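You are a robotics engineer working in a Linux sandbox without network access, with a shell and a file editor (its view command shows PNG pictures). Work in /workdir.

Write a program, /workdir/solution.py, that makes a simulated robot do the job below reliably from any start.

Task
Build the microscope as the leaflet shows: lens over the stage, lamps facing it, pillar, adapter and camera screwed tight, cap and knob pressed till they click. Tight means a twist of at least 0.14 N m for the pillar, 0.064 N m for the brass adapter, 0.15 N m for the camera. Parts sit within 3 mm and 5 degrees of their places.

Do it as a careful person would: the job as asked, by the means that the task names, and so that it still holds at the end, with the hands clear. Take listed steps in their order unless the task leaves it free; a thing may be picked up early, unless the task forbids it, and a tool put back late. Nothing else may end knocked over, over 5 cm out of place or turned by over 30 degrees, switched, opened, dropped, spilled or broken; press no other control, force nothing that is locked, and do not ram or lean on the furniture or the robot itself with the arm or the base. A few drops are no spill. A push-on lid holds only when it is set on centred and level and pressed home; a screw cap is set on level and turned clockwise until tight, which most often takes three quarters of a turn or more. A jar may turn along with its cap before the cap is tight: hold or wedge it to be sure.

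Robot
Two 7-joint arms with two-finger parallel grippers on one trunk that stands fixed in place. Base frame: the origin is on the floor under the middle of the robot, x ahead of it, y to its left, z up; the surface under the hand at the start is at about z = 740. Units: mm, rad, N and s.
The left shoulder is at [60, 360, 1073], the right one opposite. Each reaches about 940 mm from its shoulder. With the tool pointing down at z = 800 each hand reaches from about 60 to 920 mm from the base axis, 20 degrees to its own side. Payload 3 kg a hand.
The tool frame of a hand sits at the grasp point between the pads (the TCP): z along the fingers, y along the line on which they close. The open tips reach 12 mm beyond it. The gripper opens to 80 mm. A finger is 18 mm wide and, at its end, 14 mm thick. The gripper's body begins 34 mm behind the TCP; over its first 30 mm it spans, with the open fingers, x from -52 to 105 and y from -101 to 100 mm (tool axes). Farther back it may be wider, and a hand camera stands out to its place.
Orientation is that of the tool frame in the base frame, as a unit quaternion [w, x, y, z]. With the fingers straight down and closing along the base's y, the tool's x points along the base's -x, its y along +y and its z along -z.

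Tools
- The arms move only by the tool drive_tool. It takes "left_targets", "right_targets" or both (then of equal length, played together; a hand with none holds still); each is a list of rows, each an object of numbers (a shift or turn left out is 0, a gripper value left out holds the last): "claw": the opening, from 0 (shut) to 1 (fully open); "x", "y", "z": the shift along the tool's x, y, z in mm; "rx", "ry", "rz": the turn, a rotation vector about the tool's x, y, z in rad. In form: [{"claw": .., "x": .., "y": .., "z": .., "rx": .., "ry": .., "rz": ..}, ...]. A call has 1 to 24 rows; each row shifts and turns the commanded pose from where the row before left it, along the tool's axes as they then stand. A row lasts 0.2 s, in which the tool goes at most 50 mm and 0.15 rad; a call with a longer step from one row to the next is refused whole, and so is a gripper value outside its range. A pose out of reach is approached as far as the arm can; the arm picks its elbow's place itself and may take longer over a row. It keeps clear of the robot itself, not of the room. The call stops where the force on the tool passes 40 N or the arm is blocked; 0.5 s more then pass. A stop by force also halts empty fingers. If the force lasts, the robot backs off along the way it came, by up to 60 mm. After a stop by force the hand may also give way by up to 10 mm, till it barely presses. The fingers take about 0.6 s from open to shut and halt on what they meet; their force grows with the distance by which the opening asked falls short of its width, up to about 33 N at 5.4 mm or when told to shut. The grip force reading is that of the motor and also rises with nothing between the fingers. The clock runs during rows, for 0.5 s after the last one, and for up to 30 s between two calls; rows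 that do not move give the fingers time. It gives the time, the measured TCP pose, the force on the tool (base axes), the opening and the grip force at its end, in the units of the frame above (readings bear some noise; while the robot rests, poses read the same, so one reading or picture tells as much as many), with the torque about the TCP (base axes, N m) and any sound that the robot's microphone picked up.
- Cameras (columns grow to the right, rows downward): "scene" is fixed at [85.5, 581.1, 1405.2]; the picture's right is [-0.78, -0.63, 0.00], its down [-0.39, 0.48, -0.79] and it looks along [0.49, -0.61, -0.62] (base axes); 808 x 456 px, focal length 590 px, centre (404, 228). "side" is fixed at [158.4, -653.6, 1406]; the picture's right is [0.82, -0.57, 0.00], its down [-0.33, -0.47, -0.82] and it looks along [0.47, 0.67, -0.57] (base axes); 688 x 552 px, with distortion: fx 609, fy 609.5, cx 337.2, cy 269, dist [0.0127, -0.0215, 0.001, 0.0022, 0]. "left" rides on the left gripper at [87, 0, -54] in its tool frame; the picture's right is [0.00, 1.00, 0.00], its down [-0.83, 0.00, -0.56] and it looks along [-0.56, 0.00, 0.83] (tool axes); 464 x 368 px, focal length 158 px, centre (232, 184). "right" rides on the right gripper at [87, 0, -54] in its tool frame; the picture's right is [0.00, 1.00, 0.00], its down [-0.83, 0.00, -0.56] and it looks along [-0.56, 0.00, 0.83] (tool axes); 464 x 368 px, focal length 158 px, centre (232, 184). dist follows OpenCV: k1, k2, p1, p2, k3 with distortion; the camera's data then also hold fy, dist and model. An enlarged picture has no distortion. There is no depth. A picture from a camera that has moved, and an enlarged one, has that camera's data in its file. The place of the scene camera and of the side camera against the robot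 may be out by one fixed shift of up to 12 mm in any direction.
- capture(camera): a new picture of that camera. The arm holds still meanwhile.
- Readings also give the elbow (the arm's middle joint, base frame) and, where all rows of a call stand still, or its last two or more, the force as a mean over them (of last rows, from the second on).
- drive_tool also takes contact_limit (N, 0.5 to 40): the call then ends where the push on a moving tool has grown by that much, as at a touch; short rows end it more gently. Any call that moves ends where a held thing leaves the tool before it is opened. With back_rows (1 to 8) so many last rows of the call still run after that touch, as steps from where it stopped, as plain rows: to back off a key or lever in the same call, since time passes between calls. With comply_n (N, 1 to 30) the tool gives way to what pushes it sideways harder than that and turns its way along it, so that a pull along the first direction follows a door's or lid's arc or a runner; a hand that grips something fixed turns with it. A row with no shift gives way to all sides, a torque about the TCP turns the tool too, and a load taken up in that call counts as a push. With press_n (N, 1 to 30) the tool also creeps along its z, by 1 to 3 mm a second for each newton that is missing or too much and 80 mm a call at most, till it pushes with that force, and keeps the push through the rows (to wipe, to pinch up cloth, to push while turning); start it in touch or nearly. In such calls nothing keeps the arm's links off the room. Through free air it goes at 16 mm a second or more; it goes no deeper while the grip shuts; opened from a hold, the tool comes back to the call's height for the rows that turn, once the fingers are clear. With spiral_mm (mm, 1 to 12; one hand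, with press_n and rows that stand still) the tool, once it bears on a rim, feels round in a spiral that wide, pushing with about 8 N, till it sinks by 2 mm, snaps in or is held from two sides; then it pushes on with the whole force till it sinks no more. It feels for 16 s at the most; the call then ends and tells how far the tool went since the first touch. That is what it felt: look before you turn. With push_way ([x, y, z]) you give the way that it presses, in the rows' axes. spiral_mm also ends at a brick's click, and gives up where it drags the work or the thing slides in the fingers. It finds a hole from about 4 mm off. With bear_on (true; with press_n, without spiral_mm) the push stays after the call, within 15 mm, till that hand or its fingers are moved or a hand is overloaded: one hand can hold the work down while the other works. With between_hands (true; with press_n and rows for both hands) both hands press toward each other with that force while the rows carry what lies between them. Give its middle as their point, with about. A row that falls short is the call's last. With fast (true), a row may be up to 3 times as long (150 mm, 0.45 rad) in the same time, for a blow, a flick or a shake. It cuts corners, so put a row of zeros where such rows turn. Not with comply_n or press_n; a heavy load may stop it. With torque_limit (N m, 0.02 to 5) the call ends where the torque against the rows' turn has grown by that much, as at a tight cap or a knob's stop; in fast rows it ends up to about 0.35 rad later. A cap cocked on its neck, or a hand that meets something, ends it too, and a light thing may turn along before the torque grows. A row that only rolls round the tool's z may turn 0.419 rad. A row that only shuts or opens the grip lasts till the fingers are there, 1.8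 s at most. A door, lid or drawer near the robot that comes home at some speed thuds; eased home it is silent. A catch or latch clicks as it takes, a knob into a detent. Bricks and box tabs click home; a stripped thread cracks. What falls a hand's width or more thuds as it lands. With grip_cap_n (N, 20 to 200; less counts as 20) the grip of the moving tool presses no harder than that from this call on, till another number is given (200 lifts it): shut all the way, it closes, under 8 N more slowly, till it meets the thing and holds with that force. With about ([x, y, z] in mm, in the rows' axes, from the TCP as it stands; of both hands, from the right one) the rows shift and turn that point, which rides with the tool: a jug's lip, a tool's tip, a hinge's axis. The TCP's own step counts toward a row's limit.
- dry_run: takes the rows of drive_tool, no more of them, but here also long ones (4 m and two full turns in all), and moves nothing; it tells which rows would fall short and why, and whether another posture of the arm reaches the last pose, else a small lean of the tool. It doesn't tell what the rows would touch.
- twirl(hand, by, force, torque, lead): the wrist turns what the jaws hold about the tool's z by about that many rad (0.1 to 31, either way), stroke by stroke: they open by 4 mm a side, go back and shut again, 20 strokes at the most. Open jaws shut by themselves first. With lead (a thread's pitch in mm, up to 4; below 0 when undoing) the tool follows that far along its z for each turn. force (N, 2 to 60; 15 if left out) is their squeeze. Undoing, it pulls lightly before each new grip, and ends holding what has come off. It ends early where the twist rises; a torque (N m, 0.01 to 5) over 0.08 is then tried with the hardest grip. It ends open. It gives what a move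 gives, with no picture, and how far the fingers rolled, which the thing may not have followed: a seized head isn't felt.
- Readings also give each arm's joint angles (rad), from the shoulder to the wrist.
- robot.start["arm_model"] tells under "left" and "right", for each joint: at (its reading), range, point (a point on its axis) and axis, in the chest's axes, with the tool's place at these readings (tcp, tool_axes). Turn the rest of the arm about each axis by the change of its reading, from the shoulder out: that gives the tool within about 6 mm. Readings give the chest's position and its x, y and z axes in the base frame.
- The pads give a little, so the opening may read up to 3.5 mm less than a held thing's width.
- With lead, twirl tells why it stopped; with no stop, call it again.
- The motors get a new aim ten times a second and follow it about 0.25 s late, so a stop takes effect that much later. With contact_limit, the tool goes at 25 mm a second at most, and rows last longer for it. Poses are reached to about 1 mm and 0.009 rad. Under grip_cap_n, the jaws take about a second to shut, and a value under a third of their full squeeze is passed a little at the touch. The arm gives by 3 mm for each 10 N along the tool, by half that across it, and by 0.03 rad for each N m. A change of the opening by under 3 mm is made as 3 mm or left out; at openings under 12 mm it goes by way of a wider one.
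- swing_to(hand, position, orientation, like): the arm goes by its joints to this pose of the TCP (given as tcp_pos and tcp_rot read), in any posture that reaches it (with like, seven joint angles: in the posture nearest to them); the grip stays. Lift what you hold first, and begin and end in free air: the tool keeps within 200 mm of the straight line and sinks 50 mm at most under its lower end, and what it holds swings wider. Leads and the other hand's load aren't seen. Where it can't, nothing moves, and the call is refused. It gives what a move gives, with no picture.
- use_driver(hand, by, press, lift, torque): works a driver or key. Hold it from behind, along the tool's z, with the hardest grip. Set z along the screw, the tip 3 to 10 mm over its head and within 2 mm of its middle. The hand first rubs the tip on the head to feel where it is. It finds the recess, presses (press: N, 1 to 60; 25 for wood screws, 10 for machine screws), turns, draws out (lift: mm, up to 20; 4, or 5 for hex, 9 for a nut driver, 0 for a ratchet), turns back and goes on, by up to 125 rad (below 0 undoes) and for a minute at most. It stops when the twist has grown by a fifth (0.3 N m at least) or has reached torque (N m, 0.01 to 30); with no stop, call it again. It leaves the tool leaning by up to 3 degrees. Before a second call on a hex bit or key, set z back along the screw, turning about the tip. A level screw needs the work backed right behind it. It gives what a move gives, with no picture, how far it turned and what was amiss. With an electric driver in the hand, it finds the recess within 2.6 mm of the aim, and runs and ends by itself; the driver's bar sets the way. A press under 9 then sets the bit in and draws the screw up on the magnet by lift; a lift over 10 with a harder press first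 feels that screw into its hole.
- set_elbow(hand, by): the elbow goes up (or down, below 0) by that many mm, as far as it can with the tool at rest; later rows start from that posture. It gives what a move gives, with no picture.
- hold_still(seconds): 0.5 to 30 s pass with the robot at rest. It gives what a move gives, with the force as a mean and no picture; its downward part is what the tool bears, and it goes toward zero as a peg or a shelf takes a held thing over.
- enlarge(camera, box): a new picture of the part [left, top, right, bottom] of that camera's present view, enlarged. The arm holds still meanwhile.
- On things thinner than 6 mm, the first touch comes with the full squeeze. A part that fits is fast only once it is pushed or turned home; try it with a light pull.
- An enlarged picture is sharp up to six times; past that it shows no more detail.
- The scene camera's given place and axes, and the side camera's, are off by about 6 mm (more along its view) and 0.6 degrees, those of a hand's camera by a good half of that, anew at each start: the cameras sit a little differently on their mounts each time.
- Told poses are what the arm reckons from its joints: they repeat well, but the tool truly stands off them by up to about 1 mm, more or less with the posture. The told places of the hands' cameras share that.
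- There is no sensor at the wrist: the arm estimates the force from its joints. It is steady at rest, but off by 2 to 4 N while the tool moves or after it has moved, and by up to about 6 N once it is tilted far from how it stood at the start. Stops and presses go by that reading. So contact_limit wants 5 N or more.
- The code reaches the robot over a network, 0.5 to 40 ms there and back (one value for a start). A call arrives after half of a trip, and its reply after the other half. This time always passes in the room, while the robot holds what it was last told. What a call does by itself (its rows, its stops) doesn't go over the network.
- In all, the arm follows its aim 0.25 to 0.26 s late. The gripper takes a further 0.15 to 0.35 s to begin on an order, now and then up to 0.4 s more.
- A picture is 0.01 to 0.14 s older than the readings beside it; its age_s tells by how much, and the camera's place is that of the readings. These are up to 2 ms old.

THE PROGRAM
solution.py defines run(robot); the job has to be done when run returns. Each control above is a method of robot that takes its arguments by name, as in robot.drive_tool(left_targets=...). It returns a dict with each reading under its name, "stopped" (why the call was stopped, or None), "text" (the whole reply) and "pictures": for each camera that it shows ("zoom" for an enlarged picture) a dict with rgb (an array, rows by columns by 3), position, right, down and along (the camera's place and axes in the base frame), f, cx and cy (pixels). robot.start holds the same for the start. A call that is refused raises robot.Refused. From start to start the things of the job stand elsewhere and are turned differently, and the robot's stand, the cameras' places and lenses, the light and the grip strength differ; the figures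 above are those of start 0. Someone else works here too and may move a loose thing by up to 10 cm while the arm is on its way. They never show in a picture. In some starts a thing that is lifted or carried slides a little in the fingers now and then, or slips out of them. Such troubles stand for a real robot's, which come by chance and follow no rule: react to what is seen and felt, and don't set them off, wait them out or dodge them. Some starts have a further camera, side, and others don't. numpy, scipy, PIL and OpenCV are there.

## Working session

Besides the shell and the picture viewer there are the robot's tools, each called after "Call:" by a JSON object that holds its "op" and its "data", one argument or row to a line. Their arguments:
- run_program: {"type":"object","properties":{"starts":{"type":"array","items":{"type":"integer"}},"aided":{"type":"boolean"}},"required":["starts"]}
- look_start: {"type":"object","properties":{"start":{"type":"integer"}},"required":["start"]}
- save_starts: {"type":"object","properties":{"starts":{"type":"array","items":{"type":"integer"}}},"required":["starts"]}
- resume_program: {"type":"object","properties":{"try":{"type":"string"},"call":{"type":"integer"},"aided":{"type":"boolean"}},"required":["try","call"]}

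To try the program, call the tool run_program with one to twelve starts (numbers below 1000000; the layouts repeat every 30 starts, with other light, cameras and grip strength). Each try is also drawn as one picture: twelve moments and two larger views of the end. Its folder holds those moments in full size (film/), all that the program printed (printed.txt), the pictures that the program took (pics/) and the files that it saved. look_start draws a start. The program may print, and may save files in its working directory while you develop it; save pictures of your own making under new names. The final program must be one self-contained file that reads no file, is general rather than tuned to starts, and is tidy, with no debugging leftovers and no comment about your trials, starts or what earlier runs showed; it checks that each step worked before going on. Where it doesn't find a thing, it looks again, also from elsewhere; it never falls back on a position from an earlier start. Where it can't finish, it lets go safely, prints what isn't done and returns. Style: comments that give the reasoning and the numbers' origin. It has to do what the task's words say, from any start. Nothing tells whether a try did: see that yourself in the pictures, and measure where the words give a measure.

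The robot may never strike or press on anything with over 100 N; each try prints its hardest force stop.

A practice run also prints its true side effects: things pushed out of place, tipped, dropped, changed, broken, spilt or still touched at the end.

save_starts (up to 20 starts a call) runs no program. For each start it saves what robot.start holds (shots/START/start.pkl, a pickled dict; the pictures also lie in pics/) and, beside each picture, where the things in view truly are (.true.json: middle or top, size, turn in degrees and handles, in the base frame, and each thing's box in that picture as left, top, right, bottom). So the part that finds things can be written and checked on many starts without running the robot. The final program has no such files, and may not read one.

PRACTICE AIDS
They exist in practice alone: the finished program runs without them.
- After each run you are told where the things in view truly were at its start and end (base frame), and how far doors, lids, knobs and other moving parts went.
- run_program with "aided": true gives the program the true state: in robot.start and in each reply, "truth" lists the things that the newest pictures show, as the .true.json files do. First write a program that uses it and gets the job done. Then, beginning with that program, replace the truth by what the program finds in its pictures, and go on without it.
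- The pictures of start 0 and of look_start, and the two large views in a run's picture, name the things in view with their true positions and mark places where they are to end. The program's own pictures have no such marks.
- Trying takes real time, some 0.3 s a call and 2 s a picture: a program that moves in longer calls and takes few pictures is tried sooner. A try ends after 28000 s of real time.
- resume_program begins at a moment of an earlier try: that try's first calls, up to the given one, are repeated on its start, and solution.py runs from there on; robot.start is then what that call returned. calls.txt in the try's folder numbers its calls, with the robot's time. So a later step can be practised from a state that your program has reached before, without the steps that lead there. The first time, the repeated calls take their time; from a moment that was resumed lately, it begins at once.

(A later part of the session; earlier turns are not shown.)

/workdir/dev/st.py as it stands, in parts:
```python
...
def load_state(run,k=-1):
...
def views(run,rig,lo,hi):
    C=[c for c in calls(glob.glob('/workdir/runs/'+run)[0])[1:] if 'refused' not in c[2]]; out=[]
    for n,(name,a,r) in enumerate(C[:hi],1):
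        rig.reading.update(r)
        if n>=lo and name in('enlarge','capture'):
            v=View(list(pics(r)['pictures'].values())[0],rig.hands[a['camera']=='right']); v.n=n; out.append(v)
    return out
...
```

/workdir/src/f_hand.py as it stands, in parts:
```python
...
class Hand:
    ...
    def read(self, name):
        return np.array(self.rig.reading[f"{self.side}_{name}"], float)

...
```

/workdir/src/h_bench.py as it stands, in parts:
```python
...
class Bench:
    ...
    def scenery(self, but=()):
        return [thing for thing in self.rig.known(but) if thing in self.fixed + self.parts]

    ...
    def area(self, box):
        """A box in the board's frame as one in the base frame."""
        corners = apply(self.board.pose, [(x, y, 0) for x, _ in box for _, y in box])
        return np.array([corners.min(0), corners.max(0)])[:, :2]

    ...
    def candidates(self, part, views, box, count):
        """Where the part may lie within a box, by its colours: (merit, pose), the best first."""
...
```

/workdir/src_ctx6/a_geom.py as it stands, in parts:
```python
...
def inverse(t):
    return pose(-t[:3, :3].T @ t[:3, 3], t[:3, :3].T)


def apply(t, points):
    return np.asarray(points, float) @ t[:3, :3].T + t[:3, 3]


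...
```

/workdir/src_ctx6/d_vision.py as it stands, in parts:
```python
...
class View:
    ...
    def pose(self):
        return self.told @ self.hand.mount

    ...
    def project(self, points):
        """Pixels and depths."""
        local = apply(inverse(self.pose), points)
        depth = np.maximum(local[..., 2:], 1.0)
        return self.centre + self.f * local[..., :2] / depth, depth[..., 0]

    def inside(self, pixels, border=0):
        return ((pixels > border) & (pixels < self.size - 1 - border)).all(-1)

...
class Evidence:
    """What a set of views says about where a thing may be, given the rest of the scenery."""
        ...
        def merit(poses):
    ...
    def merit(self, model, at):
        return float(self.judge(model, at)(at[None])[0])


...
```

View /workdir/pics/a.png

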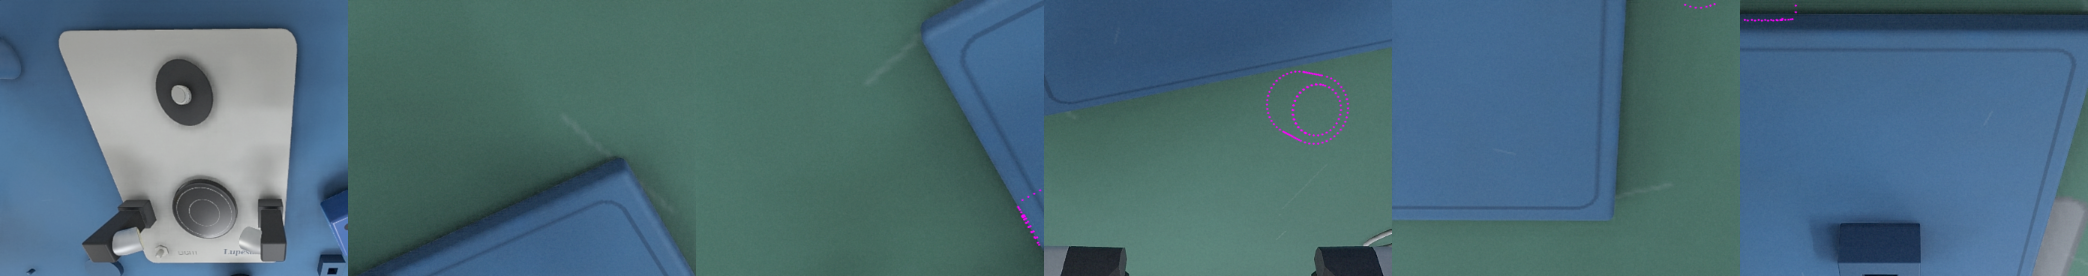

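```bash
cd /workdir && sed -n 176,285p src/d_vision.py; cat > /tmp/t.py <<'EOF'
exec(open('/workdir/dev/st.py').read())
from PIL import Image
run='033_start102'
rig,B,steps=load_state(run,0)
kn=[p for p in B.parts if p.name=='knob'][0]; old=kn.pose
V=views(run,rig,1,96); true=pose((498,268,748)); 
print('true in board frame',apply(inverse(B.board.pose),true[:3,3]).round())
kn.pose=true; S=[v for v in V if v.inside(v.project(kn.middle)[0])]; print([v.n for v in S])
ev=Evidence(V[3:],B.scenery(but=[kn])); print('merit true',ev.merit(KNOB,true),'false',ev.merit(KNOB,old))
print([(round(m,2),apply(a,KNOB.middle).round().tolist()) for m,a in B.candidates(kn,V[3:],B.area(PART_AREA),8)])
ims=[]
for v in S[-5:]:
    c=v.project(kn.middle)[0].astype(int); im=cv2.copyMakeBorder(v.rgb,50,50,50,50,0); ims.append(cv2.resize(im[c[1]:c[1]+100,c[0]:c[0]+100],(250,250)))
Image.fromarray(np.hstack(ims)).save('/workdir/pics/a.png')
EOF
OMP_NUM_THREADS=1 python3 /tmp/t.py
```

```text
        rows, gaps = np.vstack(rows), np.concatenate(gaps)
        step = np.zeros(len(state))
        for width in (1.0, 0.6, 0.45, 0.45):
            trust = weights / (1 + ((rows @ step - gaps) / (width * reach)) ** 2) ** 2
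            step = np.linalg.solve(rows.T @ (rows * trust[:, None]) + np.diag(sigmas ** -2.0),
                                   rows.T @ (trust * gaps) - state / sigmas ** 2)
        state += step
        thing.pose = thing.model.changed(first, changes @ state[:6])
        for hand, mount, change in zip(hands, mounts, state[6 + 3 * len(views):].reshape(-1, 6)):
            hand.mount = mount @ pose(change[:3], turn(change[3:]))
    met = np.concatenate(clarities) * np.exp(-((rows @ step - gaps) / (0.8 * reaches[-1])) ** 2)
    return float(met.sum() / max(len(met), 20)), len(met) / len(views)


class Evidence:
    """What a set of views says about where a thing may be, given the rest of the scenery."""

    def __init__(self, views, scenery):
        self.maps = {view: view.gains(scenery) for view in views}

    def _sample(self, view, points):
        """The points' pixels in the view's maps, whether they are in sight, and the ways to the eye."""
        pixels, depth = view.project(points)
        seen = view.inside(pixels, 1) & (depth > 1)
        column, row = np.moveaxis(np.where(seen[..., None], pixels / 2 + 0.5, 0).astype(int), -1, 0)
        rays = view.eye - points
        length = np.sqrt(np.einsum("...i,...i", rays, rays))
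        return row, column, seen & (self.maps[view][1][row, column] > length - 12), rays / length[..., None]

    def at_points(self, points):
        """Each colour's mean gain over the views that see a point."""
        total, count = np.zeros((MIXED, *points.shape[:-1]), np.float32), np.full(points.shape[:-1], 0.7, np.float32)
        for view, (gains, _) in self.maps.items():
            row, column, seen, _ = self._sample(view, points)
            total += gains[:, row, column] * seen
            count += seen
        return total / count

    def judge(self, model, near):
        """A function that gives poses near the given one their merit: the mean gain over the model's outline
        and over the views that show it, scaled so that a full match on a plain ground is about 1."""
        points, normals, areas, colours = model.samples
        shares = {view: self._sample(view, apply(near, points))[2].mean() for view in self.maps}
        views = {view: areas * ~model.hides(points + 0.5 * normals, apply(inverse(near), view.eye))
                 for view, share in shares.items() if share > 0.4 * max(shares.values())}
        full = 0.75 * areas.sum() * (0.3 + len(views))  # the mean outline is a quarter of the surface; the most gain is 3

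        def merit(poses):
            rotations = poses[:, :3, :3].transpose(0, 2, 1)
            placed, facing, total = points @ rotations + poses[:, None, :3, 3], normals @ rotations, np.zeros(len(poses))
            for view, open_areas in views.items():
                row, column, seen, rays = self._sample(view, placed)
                gains = self.maps[view][0][colours, row, column]
                shown = open_areas * seen * np.maximum(np.einsum("...i,...i", facing, rays), 0)
                total += (shown * np.minimum(gains, 1.6 * gains)).sum(1)  # a wrong colour tells more than a right one
            return total / full

        return merit

    def merit(self, model, at):
        return float(self.judge(model, at)(at[None])[0])


def climb(score, start, middle, spread, random, rounds=6, crowd=90):
    """The best pose near the start and its score (cross-entropy method). Spread: three shifts and three turns."""
    pivot = apply(start, middle)
    mean, spread, best = np.zeros(6), np.array(spread, float), (-math.inf, start)
    for _ in range(rounds):
        changes = mean + spread * np.vstack([np.zeros(6), random.normal(size=(crowd, 6))])
        poses = np.tile(np.eye(4), (len(changes), 1, 1))
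        poses[:, :3, :3] = Rotation.from_rotvec(changes[:, 3:]).as_matrix() @ start[:3, :3]
        poses[:, :3, 3] = pivot + changes[:, :3] - poses[:, :3, :3] @ middle
        scores = score(poses)
        elite = np.argsort(-scores)[:crowd // 8]
        mean, spread = changes[elite].mean(0), 0.3 * spread + 0.7 * changes[elite].std(0)
        best = max(best, (scores[elite[0]], poses[elite[0]]), key=lambda entry: entry[0])
    return best


def sweep(evidence, model, attitudes, box, floor, step, count):
    """Try the model in each attitude all over a box (low and high x, y), resting on the floor, a function
    of points. Gives the poses that do best, no two alike."""
    points, _, areas, colours = model.samples
    border = math.ceil(model.radius / step) + 1
    xs, ys = (np.arange(low - border * step, high + (border + 1) * step, step) for low, high in zip(*box))
    ground = np.dstack(np.meshgrid(xs, ys, indexing="ij"))
    ground = np.dstack([ground, floor(ground)])
    lifts = [np.append(a[:2] @ -model.middle, -(model.shell @ a[2]).min()) for a in attitudes]
    cells = [np.round((points @ a.T + lift) / step).astype(int) for a, lift in zip(attitudes, lifts)]
    levels = np.arange(max(cell[:, 2].max() for cell in cells) + 1) * step
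    volume = evidence.at_points((ground + levels[:, None, None, None] * Z).astype(np.float32))
    nx, ny = len(xs) - 2 * border, len(ys) - 2 * border
    scores = np.zeros((len(attitudes), nx, ny), np.float32)
    for layer, cell in zip(scores, cells):
        for (i, j, k), area, colour in zip(cell + [border, border, 0], areas.tolist(), colours):
            layer += area * volume[colour, k, i:i + nx, j:j + ny]
    found = []
    for _ in range(count):
        a, i, j = np.unravel_index(scores.argmax(), scores.shape)
        found.append(pose(ground[i + border, j + border] + lifts[a], attitudes[a]))
        alike = [model.twist(attitudes[a], other) < 0.6 for other in attitudes]
        around = np.s_[max(i - border, 0):i + border, max(j - border, 0):j + border]
        scores[(alike, *around)] = -np.inf
        scores[(slice(None), *around)] *= 0.94  # so that other places get their turn, too
    return found
true in board frame [-132.  282.  -17.]
[4, 8, 75, 90]
merit true 0.8343408741908577 false 0.7415669665770258
[(np.float64(0.8), [506.0, -343.0, 753.0]), (np.float64(0.78), [505.0, -343.0, 754.0]), (np.float64(0.77), [506.0, -343.0, 752.0]), (np.float64(0.73), [498.0, 268.0, 759.0]), (np.float64(0.68), [507.0, -343.0, 753.0]), (np.float64(0.67), [506.0, -343.0, 754.0]), (np.float64(0.67), [506.0, -342.0, 752.0]), (np.float64(0.45), [497.0, 268.0, 758.0])]
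```

View /workdir/pics/a.png

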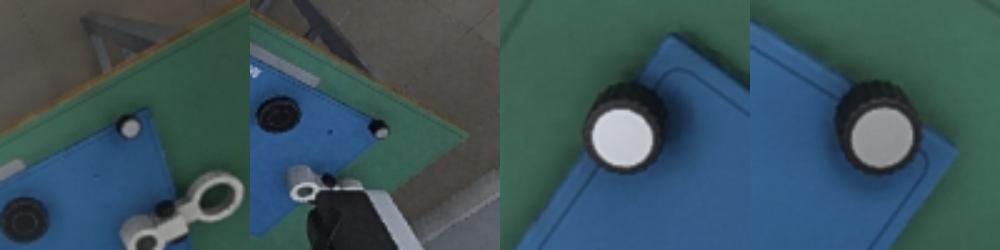

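```bash
cd /workdir && wc -l src/*.py
```

```text
    78 src/a_geom.py
   276 src/b_solids.py
    98 src/c_parts.py
   280 src/d_vision.py
    99 src/e_arm.py
   300 src/f_hand.py
    80 src/g_look.py
   176 src/h_bench.py
   101 src/i_scout.py
   110 src/j_grips.py
   238 src/k_handle.py
    70 src/l_steps.py
   128 src/m_fetch.py
   151 src/n_insert.py
   129 src/o_run.py
  2314 total
```

```bash
cd /workdir && cat src/a_geom.py src/b_solids.py src/c_parts.py
```

```text
import contextlib
import functools
import heapq
import itertools
import math
import re

import cv2
import numpy as np
from scipy.spatial.transform import Rotation

# ----------------------------------------------------------------------------
# Geometry. Poses are 4 x 4 matrices; lengths are mm, angles rad unless named.
# ----------------------------------------------------------------------------

X, Y, Z = np.eye(3)
DEG = math.pi / 180


def unit(v):
    v = np.asarray(v, float)
    return v / np.maximum(np.linalg.norm(v, axis=-1, keepdims=True), 1e-12)


def turn(vector):
    """Rotation matrix of a rotation vector."""
    return cv2.Rodrigues(np.asarray(vector, float))[0]


def turn_vector(matrix):
    return Rotation.from_matrix(matrix).as_rotvec()


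def pose(position=(0, 0, 0), rotation=None):
    out = np.eye(4)
    out[:3, 3] = position
    if rotation is not None:
        out[:3, :3] = rotation
    return out


def inverse(t):
    return pose(-t[:3, :3].T @ t[:3, 3], t[:3, :3].T)


def apply(t, points):
    return np.asarray(points, float) @ t[:3, :3].T + t[:3, 3]


def shifted(t, shift):
    """The pose moved by a vector given in the base's axes."""
    return pose(t[:3, 3] + shift, t[:3, :3])


def angle_between(a, b):
    return math.acos(float(np.clip(unit(a) @ unit(b), -1, 1)))


def shortest_turn(a, b):
    """The least rotation that takes direction a to direction b."""
    axis = np.cross(a, b)
    if np.linalg.norm(axis) < 1e-9:
        axis = np.cross(a, X if abs(unit(a)[0]) < 0.9 else Y)
    return turn(unit(axis) * angle_between(a, b))


def wrap(angle, period=2 * math.pi):
    return (angle + period / 2) % period - period / 2


def heading(v):
    return math.atan2(v[1], v[0])


def pose_gap(a, b):
    """Distance and angle between two poses."""
    return (float(np.linalg.norm(a[:3, 3] - b[:3, 3])),
            float(np.linalg.norm(turn_vector(a[:3, :3].T @ b[:3, :3]))))
# ----------------------------------------------------------------------------
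# Solids. One description of each part serves the picture search (coloured
# surface points), the fine fit (edges) and the clearance checks (distance).
# ----------------------------------------------------------------------------

SKIN = 0.25  # solids are shrunk by this for sight lines, so that they don't hide their own edges
HOUSING = 20.0  # sight lines end this far from the camera, outside its own housing


def slab(origin, ray, low, high):
    """Stretch of each ray (0 at the origin, 1 at its end) between two parallel planes."""
    ray = np.where(np.abs(ray) < 1e-9, 1e-9, ray)
    a, b = (low - origin) / ray, (high - origin) / ray
    return np.minimum(a, b), np.maximum(a, b)


def greatest(v):
    """Of the three coordinates; many times faster than max along so short an axis."""
    return np.maximum(np.maximum(v[..., 0], v[..., 1]), v[..., 2])


def circle(count):
    a = (np.arange(count) + 0.5) * 2 * math.pi / count
    return np.stack([np.cos(a), np.sin(a), 0 * a], 1)


def spread(low, high, step):
    count = max(1, round((high - low) / step))
    return low + (np.arange(count) + 0.5) * (high - low) / count


def ticks(low, high, step):
    return np.linspace(low, high, math.ceil((high - low) / step) + 1)


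def edge_rows(point, tangent, normal_a, normal_b, fillet):
    """Edge samples as rows: point, tangent, the two faces' normals, fillet radius.

    Of a rounded edge the fillet's centre line is kept, from which the outline
    follows for any direction of view.
    """
    point, tangent, normal_a, normal_b = np.broadcast_arrays(point, tangent, normal_a, normal_b)
    return np.column_stack([point - fillet * (normal_a + normal_b), tangent, normal_a, normal_b,
                            np.full(len(point), float(fillet))])


class Cylinder:
    """A cylinder along its frame's z; with a bore, a tube."""

    def __init__(self, diameter, z0, z1, colour, bore=0.0, fillet=0.0, frame=None, top=None):
        self.r, self.z0, self.z1, self.bore = diameter / 2, z0, z1, bore / 2
        self.colour, self.top, self.fillet = colour, top or colour, fillet
        self.frame = np.eye(4) if frame is None else frame
        self.back = inverse(self.frame)

    def edges(self, eye, step):
        rows = []
        for radius, side, fillet in ((self.r, 1, self.fillet), (self.bore, -1, 0.0)):
            if radius:
                out = circle(max(16, round(2 * math.pi * round(radius) / step)))
                for z, face in ((self.z0, -Z), (self.z1, Z)):
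                    rows.append(edge_rows(out * radius + z * Z, np.cross(Z, out), side * out, face, fillet))
        reach = math.hypot(eye[0], eye[1])
        if reach > self.r * 1.05:
            z = spread(0, 1, step / max(1, round(self.z1 - self.z0)))
            z = self.z0 + self.fillet + z * (self.z1 - self.z0 - 2 * self.fillet)
            for side in (1, -1):
                a = heading(eye) + side * math.acos(self.r / reach)
                out = np.array([math.cos(a), math.sin(a), 0])
                lean = 0.01 * unit([eye[0], eye[1], 0])
                rows.append(edge_rows(out * self.r + z[:, None] * Z, Z, out + lean, out - lean, 0.0))
        return np.vstack(rows)

    def entry(self, origin, ray):
        """Where along each ray (0 to 1) it enters the solid; infinite where it doesn't."""
        t0, t1 = slab(origin[:, 2], ray[:, 2], self.z0 + SKIN, self.z1 - SKIN)
        o, d = origin[:, :2], ray[:, :2]
        a = np.maximum((d * d).sum(1), 1e-9)
        b = (o * d).sum(1) / a
        radius = self.r - SKIN - 0.3 * self.fillet
        root = b * b - ((o * o).sum(1) - radius ** 2) / a
        half = np.sqrt(np.maximum(root, 0))
        t0 = np.maximum(np.maximum(t0, -b - half), 0)
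        t1 = np.minimum(np.minimum(t1, -b + half), 1)
        hit = (root > 0) & (t1 > t0)
        if self.bore:
            widest = np.maximum(np.linalg.norm(o + t0[:, None] * d, axis=1),
                                np.linalg.norm(o + t1[:, None] * d, axis=1))
            hit &= widest > self.bore + SKIN
        return np.where(hit, t0, np.inf)

    def distance(self, p):
        radial = np.hypot(p[..., 0], p[..., 1])
        a = np.maximum(radial - self.r, self.bore - radial) if self.bore else radial - self.r
        b = np.maximum(self.z0 - p[..., 2], p[..., 2] - self.z1)
        return np.hypot(np.maximum(a, 0), np.maximum(b, 0)) + np.minimum(np.maximum(a, b), 0)

    def surface(self, step):
        """Patches as (points, normals, area of each, colour)."""
        out = circle(max(8, round(2 * math.pi * self.r / step)))
        z = spread(self.z0, self.z1, step)
        side = (out[None] * self.r + z[:, None, None] * Z).reshape(-1, 3)
        patches = [(side, np.tile(out, (len(z), 1)),
                    2 * math.pi * self.r * (self.z1 - self.z0) / len(side), self.colour)]
        ring = np.vstack([circle(max(4, round(2 * math.pi * r / step))) * r
                          for r in spread(self.bore, self.r, step)])
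        area = math.pi * (self.r ** 2 - self.bore ** 2) / len(ring)
        for z, face, colour in ((self.z0, -Z, self.colour), (self.z1, Z, self.top)):
            patches.append((ring + z * Z, np.tile(face, (len(ring), 1)), area, colour))
        return patches

    def shell(self, step):
        """Points on the surface, the rims among them."""
        out = circle(max(8, round(2 * math.pi * self.r / step)))
        return (out[None] * self.r + ticks(self.z0, self.z1, step)[:, None, None] * Z).reshape(-1, 3)


class Box:
    """A box given by its spans; with a hole, a square tube along z."""

    def __init__(self, xs, ys, zs, colour, fillet=0.0, hole=0.0, corner=0.0, frame=None):
        spans = np.array([xs, ys, zs], float)
        self.half = (spans[:, 1] - spans[:, 0]) / 2
        self.colour, self.fillet, self.hole, self.corner = colour, fillet, hole / 2, corner
        self.frame = (np.eye(4) if frame is None else frame) @ pose(spans.mean(1))
        self.back = inverse(self.frame)

    def edges(self, eye, step):
        rows, axes = [], np.eye(3)
        for k in range(3):
            if k == 2 and self.corner:
                continue
            i, j = (k + 1) % 3, (k + 2) % 3
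            length = self.half[k] - max(self.fillet, self.corner)
            along = spread(-1, 1, step / max(1, round(length)))[:, None] * length * axes[k]
            for a in (axes[i], -axes[i]):
                for b in (axes[j], -axes[j]):
                    rows.append(edge_rows(along + (a + b) * self.half, axes[k], a, b, self.fillet))
        if self.hole:
            for out in (X, Y, -X, -Y):
                along = spread(-0.8, 0.8, 0.4)[:, None] * self.hole * np.cross(Z, out)
                rows.append(edge_rows(along + out * self.hole + self.half[2] * Z, np.cross(Z, out), -out, Z, 0.0))
        return np.vstack(rows)

    def entry(self, origin, ray):
        half = self.half - SKIN - 0.3 * self.fillet
        t0, t1 = slab(origin.T, ray.T, -half[:, None], half[:, None])
        t0, t1 = functools.reduce(np.maximum, t0, 0.0), functools.reduce(np.minimum, t1, 1.0)
        return np.where(t1 > t0, t0, np.inf)

    def distance(self, p):
        d = np.abs(p) - self.half
        outside = np.maximum(d, 0)
        return np.sqrt(np.einsum("...i,...i", outside, outside)) + np.minimum(greatest(d), 0)

    def surface(self, step):
        patches, axes = [], np.eye(3)
        for k in range(3):
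            i, j = (k + 1) % 3, (k + 2) % 3
            grid = (spread(-self.half[i], self.half[i], step)[:, None, None] * axes[i]
                    + spread(-self.half[j], self.half[j], step)[None, :, None] * axes[j]).reshape(-1, 3)
            area = 4 * self.half[i] * self.half[j] / len(grid)
            for face in (axes[k], -axes[k]):
                patches.append((grid + face * self.half, np.tile(face, (len(grid), 1)), area, self.colour))
        return patches

    def shell(self, step):
        """Points on the surface, the edges and corners among them."""
        grid = np.stack(np.meshgrid(*[ticks(-h, h, step) for h in self.half]), -1).reshape(-1, 3)
        return grid[self.distance(grid) > -1e-6]


class Model:
    """A rigid body made of solids. Marks are circles (centre, diameter) on its top or, at z = 0, its underside."""

    def __init__(self, solids, marks=(), round_=False, alike=()):
        self.solids, self.marks, self.round = solids, marks, round_
        self.alike = [np.eye(3), *alike]  # turns about its middle after which it looks the same
        size = max(float(np.ptp(s.shell(100.0), axis=0).max()) for s in solids)
        self.shell = np.vstack([apply(s.frame, s.shell(max(6.0, size / 25))) for s in solids])
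        self.low, self.high = self.shell.min(0), self.shell.max(0)
        self.middle = (self.low + self.high) / 2
        self.radius = float(np.linalg.norm(self.shell - self.middle, axis=1).max())

    def distance(self, points):
        return np.min([s.distance(apply(s.back, points)) for s in self.solids], axis=0)

    def hides(self, points, eye):
        return np.isfinite(self.entries(points, eye - points - HOUSING * unit(eye - points))).any(0)

    def entries(self, origins, rays):
        return np.array([s.entry(apply(s.back, origins), rays @ s.frame[:3, :3]) for s in self.solids])

    def twist(self, a, b):
        """The angle between two attitudes, as far as it shows."""
        if self.round:
            return min(angle_between(a[:, 2], b @ same[:, 2]) for same in self.alike)
        return math.acos(min(1.0, max(np.trace(a.T @ b @ same) - 1 for same in self.alike) / 2 + 1e-9))

    def alike_poses(self, a, b, shift=2.0, angle=0.1):
        return (np.linalg.norm(apply(a, self.middle) - apply(b, self.middle)) < shift
                and self.twist(a[:3, :3], b[:3, :3]) < angle)

    def changed(self, at, change):
        """The pose after three shifts and three turns about the middle, in the base's axes."""
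        middle = apply(at, self.middle)
        return pose(middle + change[:3], turn(change[3:6])) @ shifted(at, -middle)

    def samples(self):
        """Some 200 patches of the outer surface: points, normals, areas and colours."""
        step = math.sqrt(sum(len(p) * a for s in self.solids for p, _, a, _ in s.surface(self.radius)) / 220)
        patches = [(apply(s.frame, p), n @ s.frame[:3, :3].T, np.full(len(p), a), np.full(len(p), c))
                   for s in self.solids for p, n, a, c in s.surface(step)]
        columns = [np.concatenate(column) for column in zip(*patches)]
        outer = self.distance(columns[0] + 0.3 * columns[1]) > 0.1
        return [column[outer] for column in columns]

    def edges(self, eye, step):
        """Edge samples for an eye: points, tangents, which of them show, and which are outline."""
        rows = []
        for s in self.solids:
            e = s.edges(apply(s.back, eye), step)
            e[:, :12] = (e[:, :12].reshape(-1, 3) @ s.frame[:3, :3].T).reshape(-1, 12)
            e[:, :3] += s.frame[:3, 3]
            rows.append(e)
        for centre, diameter in self.marks:
            out = circle(max(12, round(math.pi * round(diameter) / step)))
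            face = Z if centre[2] else -Z
            rows.append(edge_rows(out * diameter / 2 + centre, np.cross(Z, out), face, face, 0.0))
        e = np.vstack(rows)
        point, tangent, a, b, fillet = e[:, :3], e[:, 3:6], e[:, 6:9], e[:, 9:12], e[:, 12]
        sight = unit(eye - point)
        faces_a, faces_b = (a * sight).sum(1) > 0, (b * sight).sum(1) > 0
        outline = faces_a != faces_b
        across = unit(np.cross(tangent, sight))
        across *= np.sign((across * (a + b)).sum(1))[:, None]
        point = point + fillet[:, None] * np.where(outline[:, None], across, unit(a + b))
        # Inside the outline a rounded edge is only a soft shade and can't be measured.
        shows = (outline | (faces_a & (fillet < 0.7))) & ~self.hides(point, eye)
        return point, tangent, shows, outline


class Thing:
    """A model at a pose in the base frame; the pose is None while it is not known."""

    def __init__(self, name, model, at=None, margin=0.0):
        self.name, self.model, self.pose, self.margin = name, model, at, margin
        self.astray = False  # it is known not to be at that pose any more
        self.likely = []     # poses off the ground into which it may have dropped

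    @property
    def middle(self):
        return apply(self.pose, self.model.middle)

    def distance(self, points, horizon):
        """Distance of each point less the thing's margin; exact only up to the horizon."""
        local = apply(inverse(self.pose), points)
        out = greatest(np.maximum(self.model.low - local, local - self.model.high))
        near = out < horizon
        if near.any():
            out[near] = self.model.distance(local[near])
        return out - self.margin


def hidden(points, eye, things):
    """Which points are out of the eye's sight behind any of the things."""
    out = np.zeros(len(points), bool)
    ray = points - eye
    for thing in things:
        share = np.clip(ray @ (thing.middle - eye) / (ray * ray).sum(1), 0, 1)
        near = ~out & (np.linalg.norm(eye + share[:, None] * ray - thing.middle, axis=1) < thing.model.radius + 1)
        if near.any():
            back = inverse(thing.pose)
            out[near] = thing.model.hides(apply(back, points[near]), apply(back, eye))
    return out
# ----------------------------------------------------------------------------
# The kit, the bench and the hand. Sizes were measured in enlarged pictures from
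# the hand cameras. A part's origin is the middle of its underside, z its axis
# as it is built in. The foot's origin is the middle of the stage on its top
# face, with x toward the pillar.
# ----------------------------------------------------------------------------

# LIGHT is white, grey and bare metal alike; MIXED is print and clutter of any colour.
BLACK, LIGHT, RED, GOLD, BLUE, BOARD, MAT, MIXED = range(8)

BOARD_TOP, TABLE_TOP = -16.0, -24.0  # in the foot's frame
PILLAR_X, SOCKET_Y, SHAFT = 90.0, 60.0, (-48.5, 54.0)
PILLAR_PEG = (113.0, 130.0, BOARD_TOP)  # where the board has a peg to stand the pillar on
RING_TOP = 15.5  # of the focus arm's big ring, on which the lens hangs by its collar
ACROSS = turn(X * 90 * DEG)

FOOT = Model(
    [Box((-67, 123), (-75, 75), (-16, 0), LIGHT, fillet=1.0, corner=10),
     Cylinder(37.7, 0, 4, BLACK, fillet=0.5, frame=pose((PILLAR_X, 0, 0))),
     Cylinder(10, 3, 15.6, LIGHT, fillet=0.8, frame=pose((PILLAR_X, 0, 0))),
     Cylinder(5.9, 0, 11, LIGHT, fillet=1.0, frame=pose((*SHAFT, 0)))]
    + [Box((-11, 11), (y - 11, y + 11), (0, 15), BLACK, fillet=0.4, hole=10.8) for y in (SOCKET_Y, -SOCKET_Y)],
    marks=[((0, 0, 0.01), 59)])
# The work board with the disc's pedestal, its lettering, the sleeve's peg, the knob's pin and two lamp holders.
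WORK_BOARD = Model(
    [Box((-137, 163), (-310, 310), (TABLE_TOP, BOARD_TOP), BOARD),
     Cylinder(40, BOARD_TOP, BOARD_TOP + 8, BOARD, frame=pose((-87, 140, 0))),
     Box((-129, -110), (-88, 88), (TABLE_TOP, BOARD_TOP + 0.05), MIXED),
     Cylinder(25, BOARD_TOP, BOARD_TOP + 11, BOARD, frame=pose((113, 215, 0))),
     Cylinder(7, BOARD_TOP, BOARD_TOP + 10, BOARD, frame=pose((-100, 240, 0)))]
    + [Box((-98, -76), (y - 11, y + 11), (BOARD_TOP, BOARD_TOP + 15), BOARD) for y in (-135, -215)])
# The table with the grey underlay and, to the right, the leads, plugs and phones that have nothing to do with the job.
TABLE = Model(
    [Box((-180, 480), (-1100, 428), (-60, TABLE_TOP), MAT),
     Box((-152, 226), (-230, 168), (-60, TABLE_TOP + 0.05), MIXED),
     Box((68, 262), (-1100, -352), (-60, TABLE_TOP + 4), MIXED),
     Box((222, 262), (-1100, -361), (-60, TABLE_TOP + 8), MIXED),
     Box((305, 480), (-1100, -345), (-60, TABLE_TOP + 70), MIXED)])
# An A3 sheet that leans back; its origin is the middle of its lower edge.
LEAN = pose((0, 0, 4), turn(Y * 29 * DEG))
LEAFLET = Model([Box((0, 1.5), (-210, 210), (0, 297), MIXED, frame=LEAN)])
# What the searches for the foot and the leaflet match: each with the ground around it.
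FOOT_ON_BOARD = Model(FOOT.solids + WORK_BOARD.solids[:1])
LEAFLET_ON_MAT = Model([Box((0, 1), (-210, 210), (0, 45), LIGHT, frame=LEAN), Box((-22, 0), (-210, 210), (-1, 0), MAT),
                        Box((-22, 20), (-250, -215), (-1, 0), MAT), Box((-22, 20), (215, 250), (-1, 0), MAT)])

DISC = Model([Cylinder(58, 0, 11, BLACK, fillet=0.8)], [((0, 0, 11), 50), ((0, 0, 11), 28)], round_=True)
KNOB = Model([Cylinder(21.7, 0, 16.8, BLACK, fillet=0.8), Cylinder(16, 16.6, 17, LIGHT)], [((0, 0, 0), 6.5)], round_=True)
PILLAR = Model([Cylinder(25, 0, 170, LIGHT, fillet=1.0), Cylinder(16, 169, 178, LIGHT, fillet=1.0)], round_=True)
SLEEVE = Model([Cylinder(36, 0, 70, BLACK, bore=25.9, fillet=0.5)], round_=True, alike=[turn(X * math.pi)])
CAP = Model([Cylinder(30, 0, 14, RED, fillet=1.6)], [((0, 0, 0), 16.4)], round_=True)
LENS = Model([Cylinder(39.8, 0, 55, BLACK, fillet=0.8), Cylinder(50, 55, 67, LIGHT, fillet=0.6),
              Cylinder(25, 67, 73, LIGHT), Cylinder(20, 72.7, 73.1, BLACK)], round_=True)
ADAPTER = Model([Cylinder(34, 0, 30, GOLD, fillet=0.8), Cylinder(25, 30, 36, GOLD)],
                [((0, 0, 36), 18), ((0, 0, 0), 25.5)], round_=True)
CAMERA = Model([Box((-22, 22), (-22, 22), (10, 46), BLUE, fillet=2.5), Cylinder(34, 0, 10, BLACK, fillet=0.5)],
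               alike=[turn(Z * k * 90 * DEG) for k in (1, 2, 3)])
# The lamp's head looks along its x and down.
LAMP = Model([Box((-8.75, 8.75), (-8.75, 8.75), (13.5, 61), BLACK, fillet=1.5),
              Box((-4.9, 4.9), (-4.9, 4.9), (0, 13.5), LIGHT),
              Cylinder(17, -19, 0, LIGHT, fillet=0.3, frame=pose((19.6, 0, 42.3), turn(Y * 124.6 * DEG)))])
# The focus arm's origin is under its collar; the big ring lies toward -x.
FOCUS_ARM = Model([Cylinder(42, 0, 33.5, LIGHT, bore=26, fillet=0.6),
                   Cylinder(56, 0, RING_TOP, LIGHT, bore=41, fillet=0.6, frame=pose((-PILLAR_X, 0, 0))),
                   Box((-47.5, -15), (-13, 13), (0, 30), LIGHT, fillet=1.5),
                   Box((-67, -40), (-13, 13), (0, 14), LIGHT, fillet=0.5),
                   Cylinder(21.5, -26, 26, BLACK, fillet=0.6, frame=pose((-36, 0, 16), ACROSS))])

FULL_OPENING = 80.0
TIP = 12.0  # how far the fingers reach beyond the TCP
EYE = np.array([87.0, 0.0, -54.0])  # the hand camera in the tool frame


@functools.lru_cache(maxsize=None)
def hand_shape(opening):
    """The hand in the tool frame: its model, and points on it, each with the room that it wants around it.

    The pads are known exactly and have to go close to things; the farther back a piece, the rougher its shape.
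    """
    def fingers(xs, inner, outer, zs):
        return [Box(xs, sorted((side * (opening / 2 + inner), side * (opening / 2 + outer))), zs, LIGHT)
                for side in (1, -1)]

    stalk = pose((30, 0, -95), turn(Y * 65 * DEG))
    pieces = [(fingers((-9, 9), 0, 14, (-7, TIP)), 4.5, 0.0),
              (fingers((-10, 10), 1, 18, (-22, -7)) + fingers((-10.5, 10.5), 3, 21, (-34, -22)), 8, 0.5),
              ([Box((-18, 18), (-102, 102), (-112, -34), LIGHT), Box((-52, -18), (-16, 16), (-82, -45), LIGHT),
                Box((75, 112), (-12, 12), (-83, -50), BLACK), Cylinder(18, 0, 56, BLACK, frame=stalk)], 13, 3.0),
              ([Cylinder(62, -112, -92, LIGHT), Cylinder(90, -200, -107, LIGHT),
                Box((-35, 35), (-92, 0), (-158, -112), LIGHT), Box((-12, 12), (0, 105), (-127, -112), LIGHT)], 20, 6.0)]
    shells = [(apply(s.frame, s.shell(step)), room) for solids, step, room in pieces for s in solids]
    return (Model([s for solids, _, _ in pieces for s in solids]), np.vstack([p for p, _ in shells]),
            np.concatenate([np.full(len(p), room) for p, room in shells]))


def tool_axes(yaw, tilt=0.0):
    """Fingers down. At yaw 0 they close along y with the camera on the robot's side; tilt lowers the camera."""
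    return turn(Z * yaw) @ np.diag([-1.0, 1.0, -1.0]) @ turn(-Y * tilt)
```

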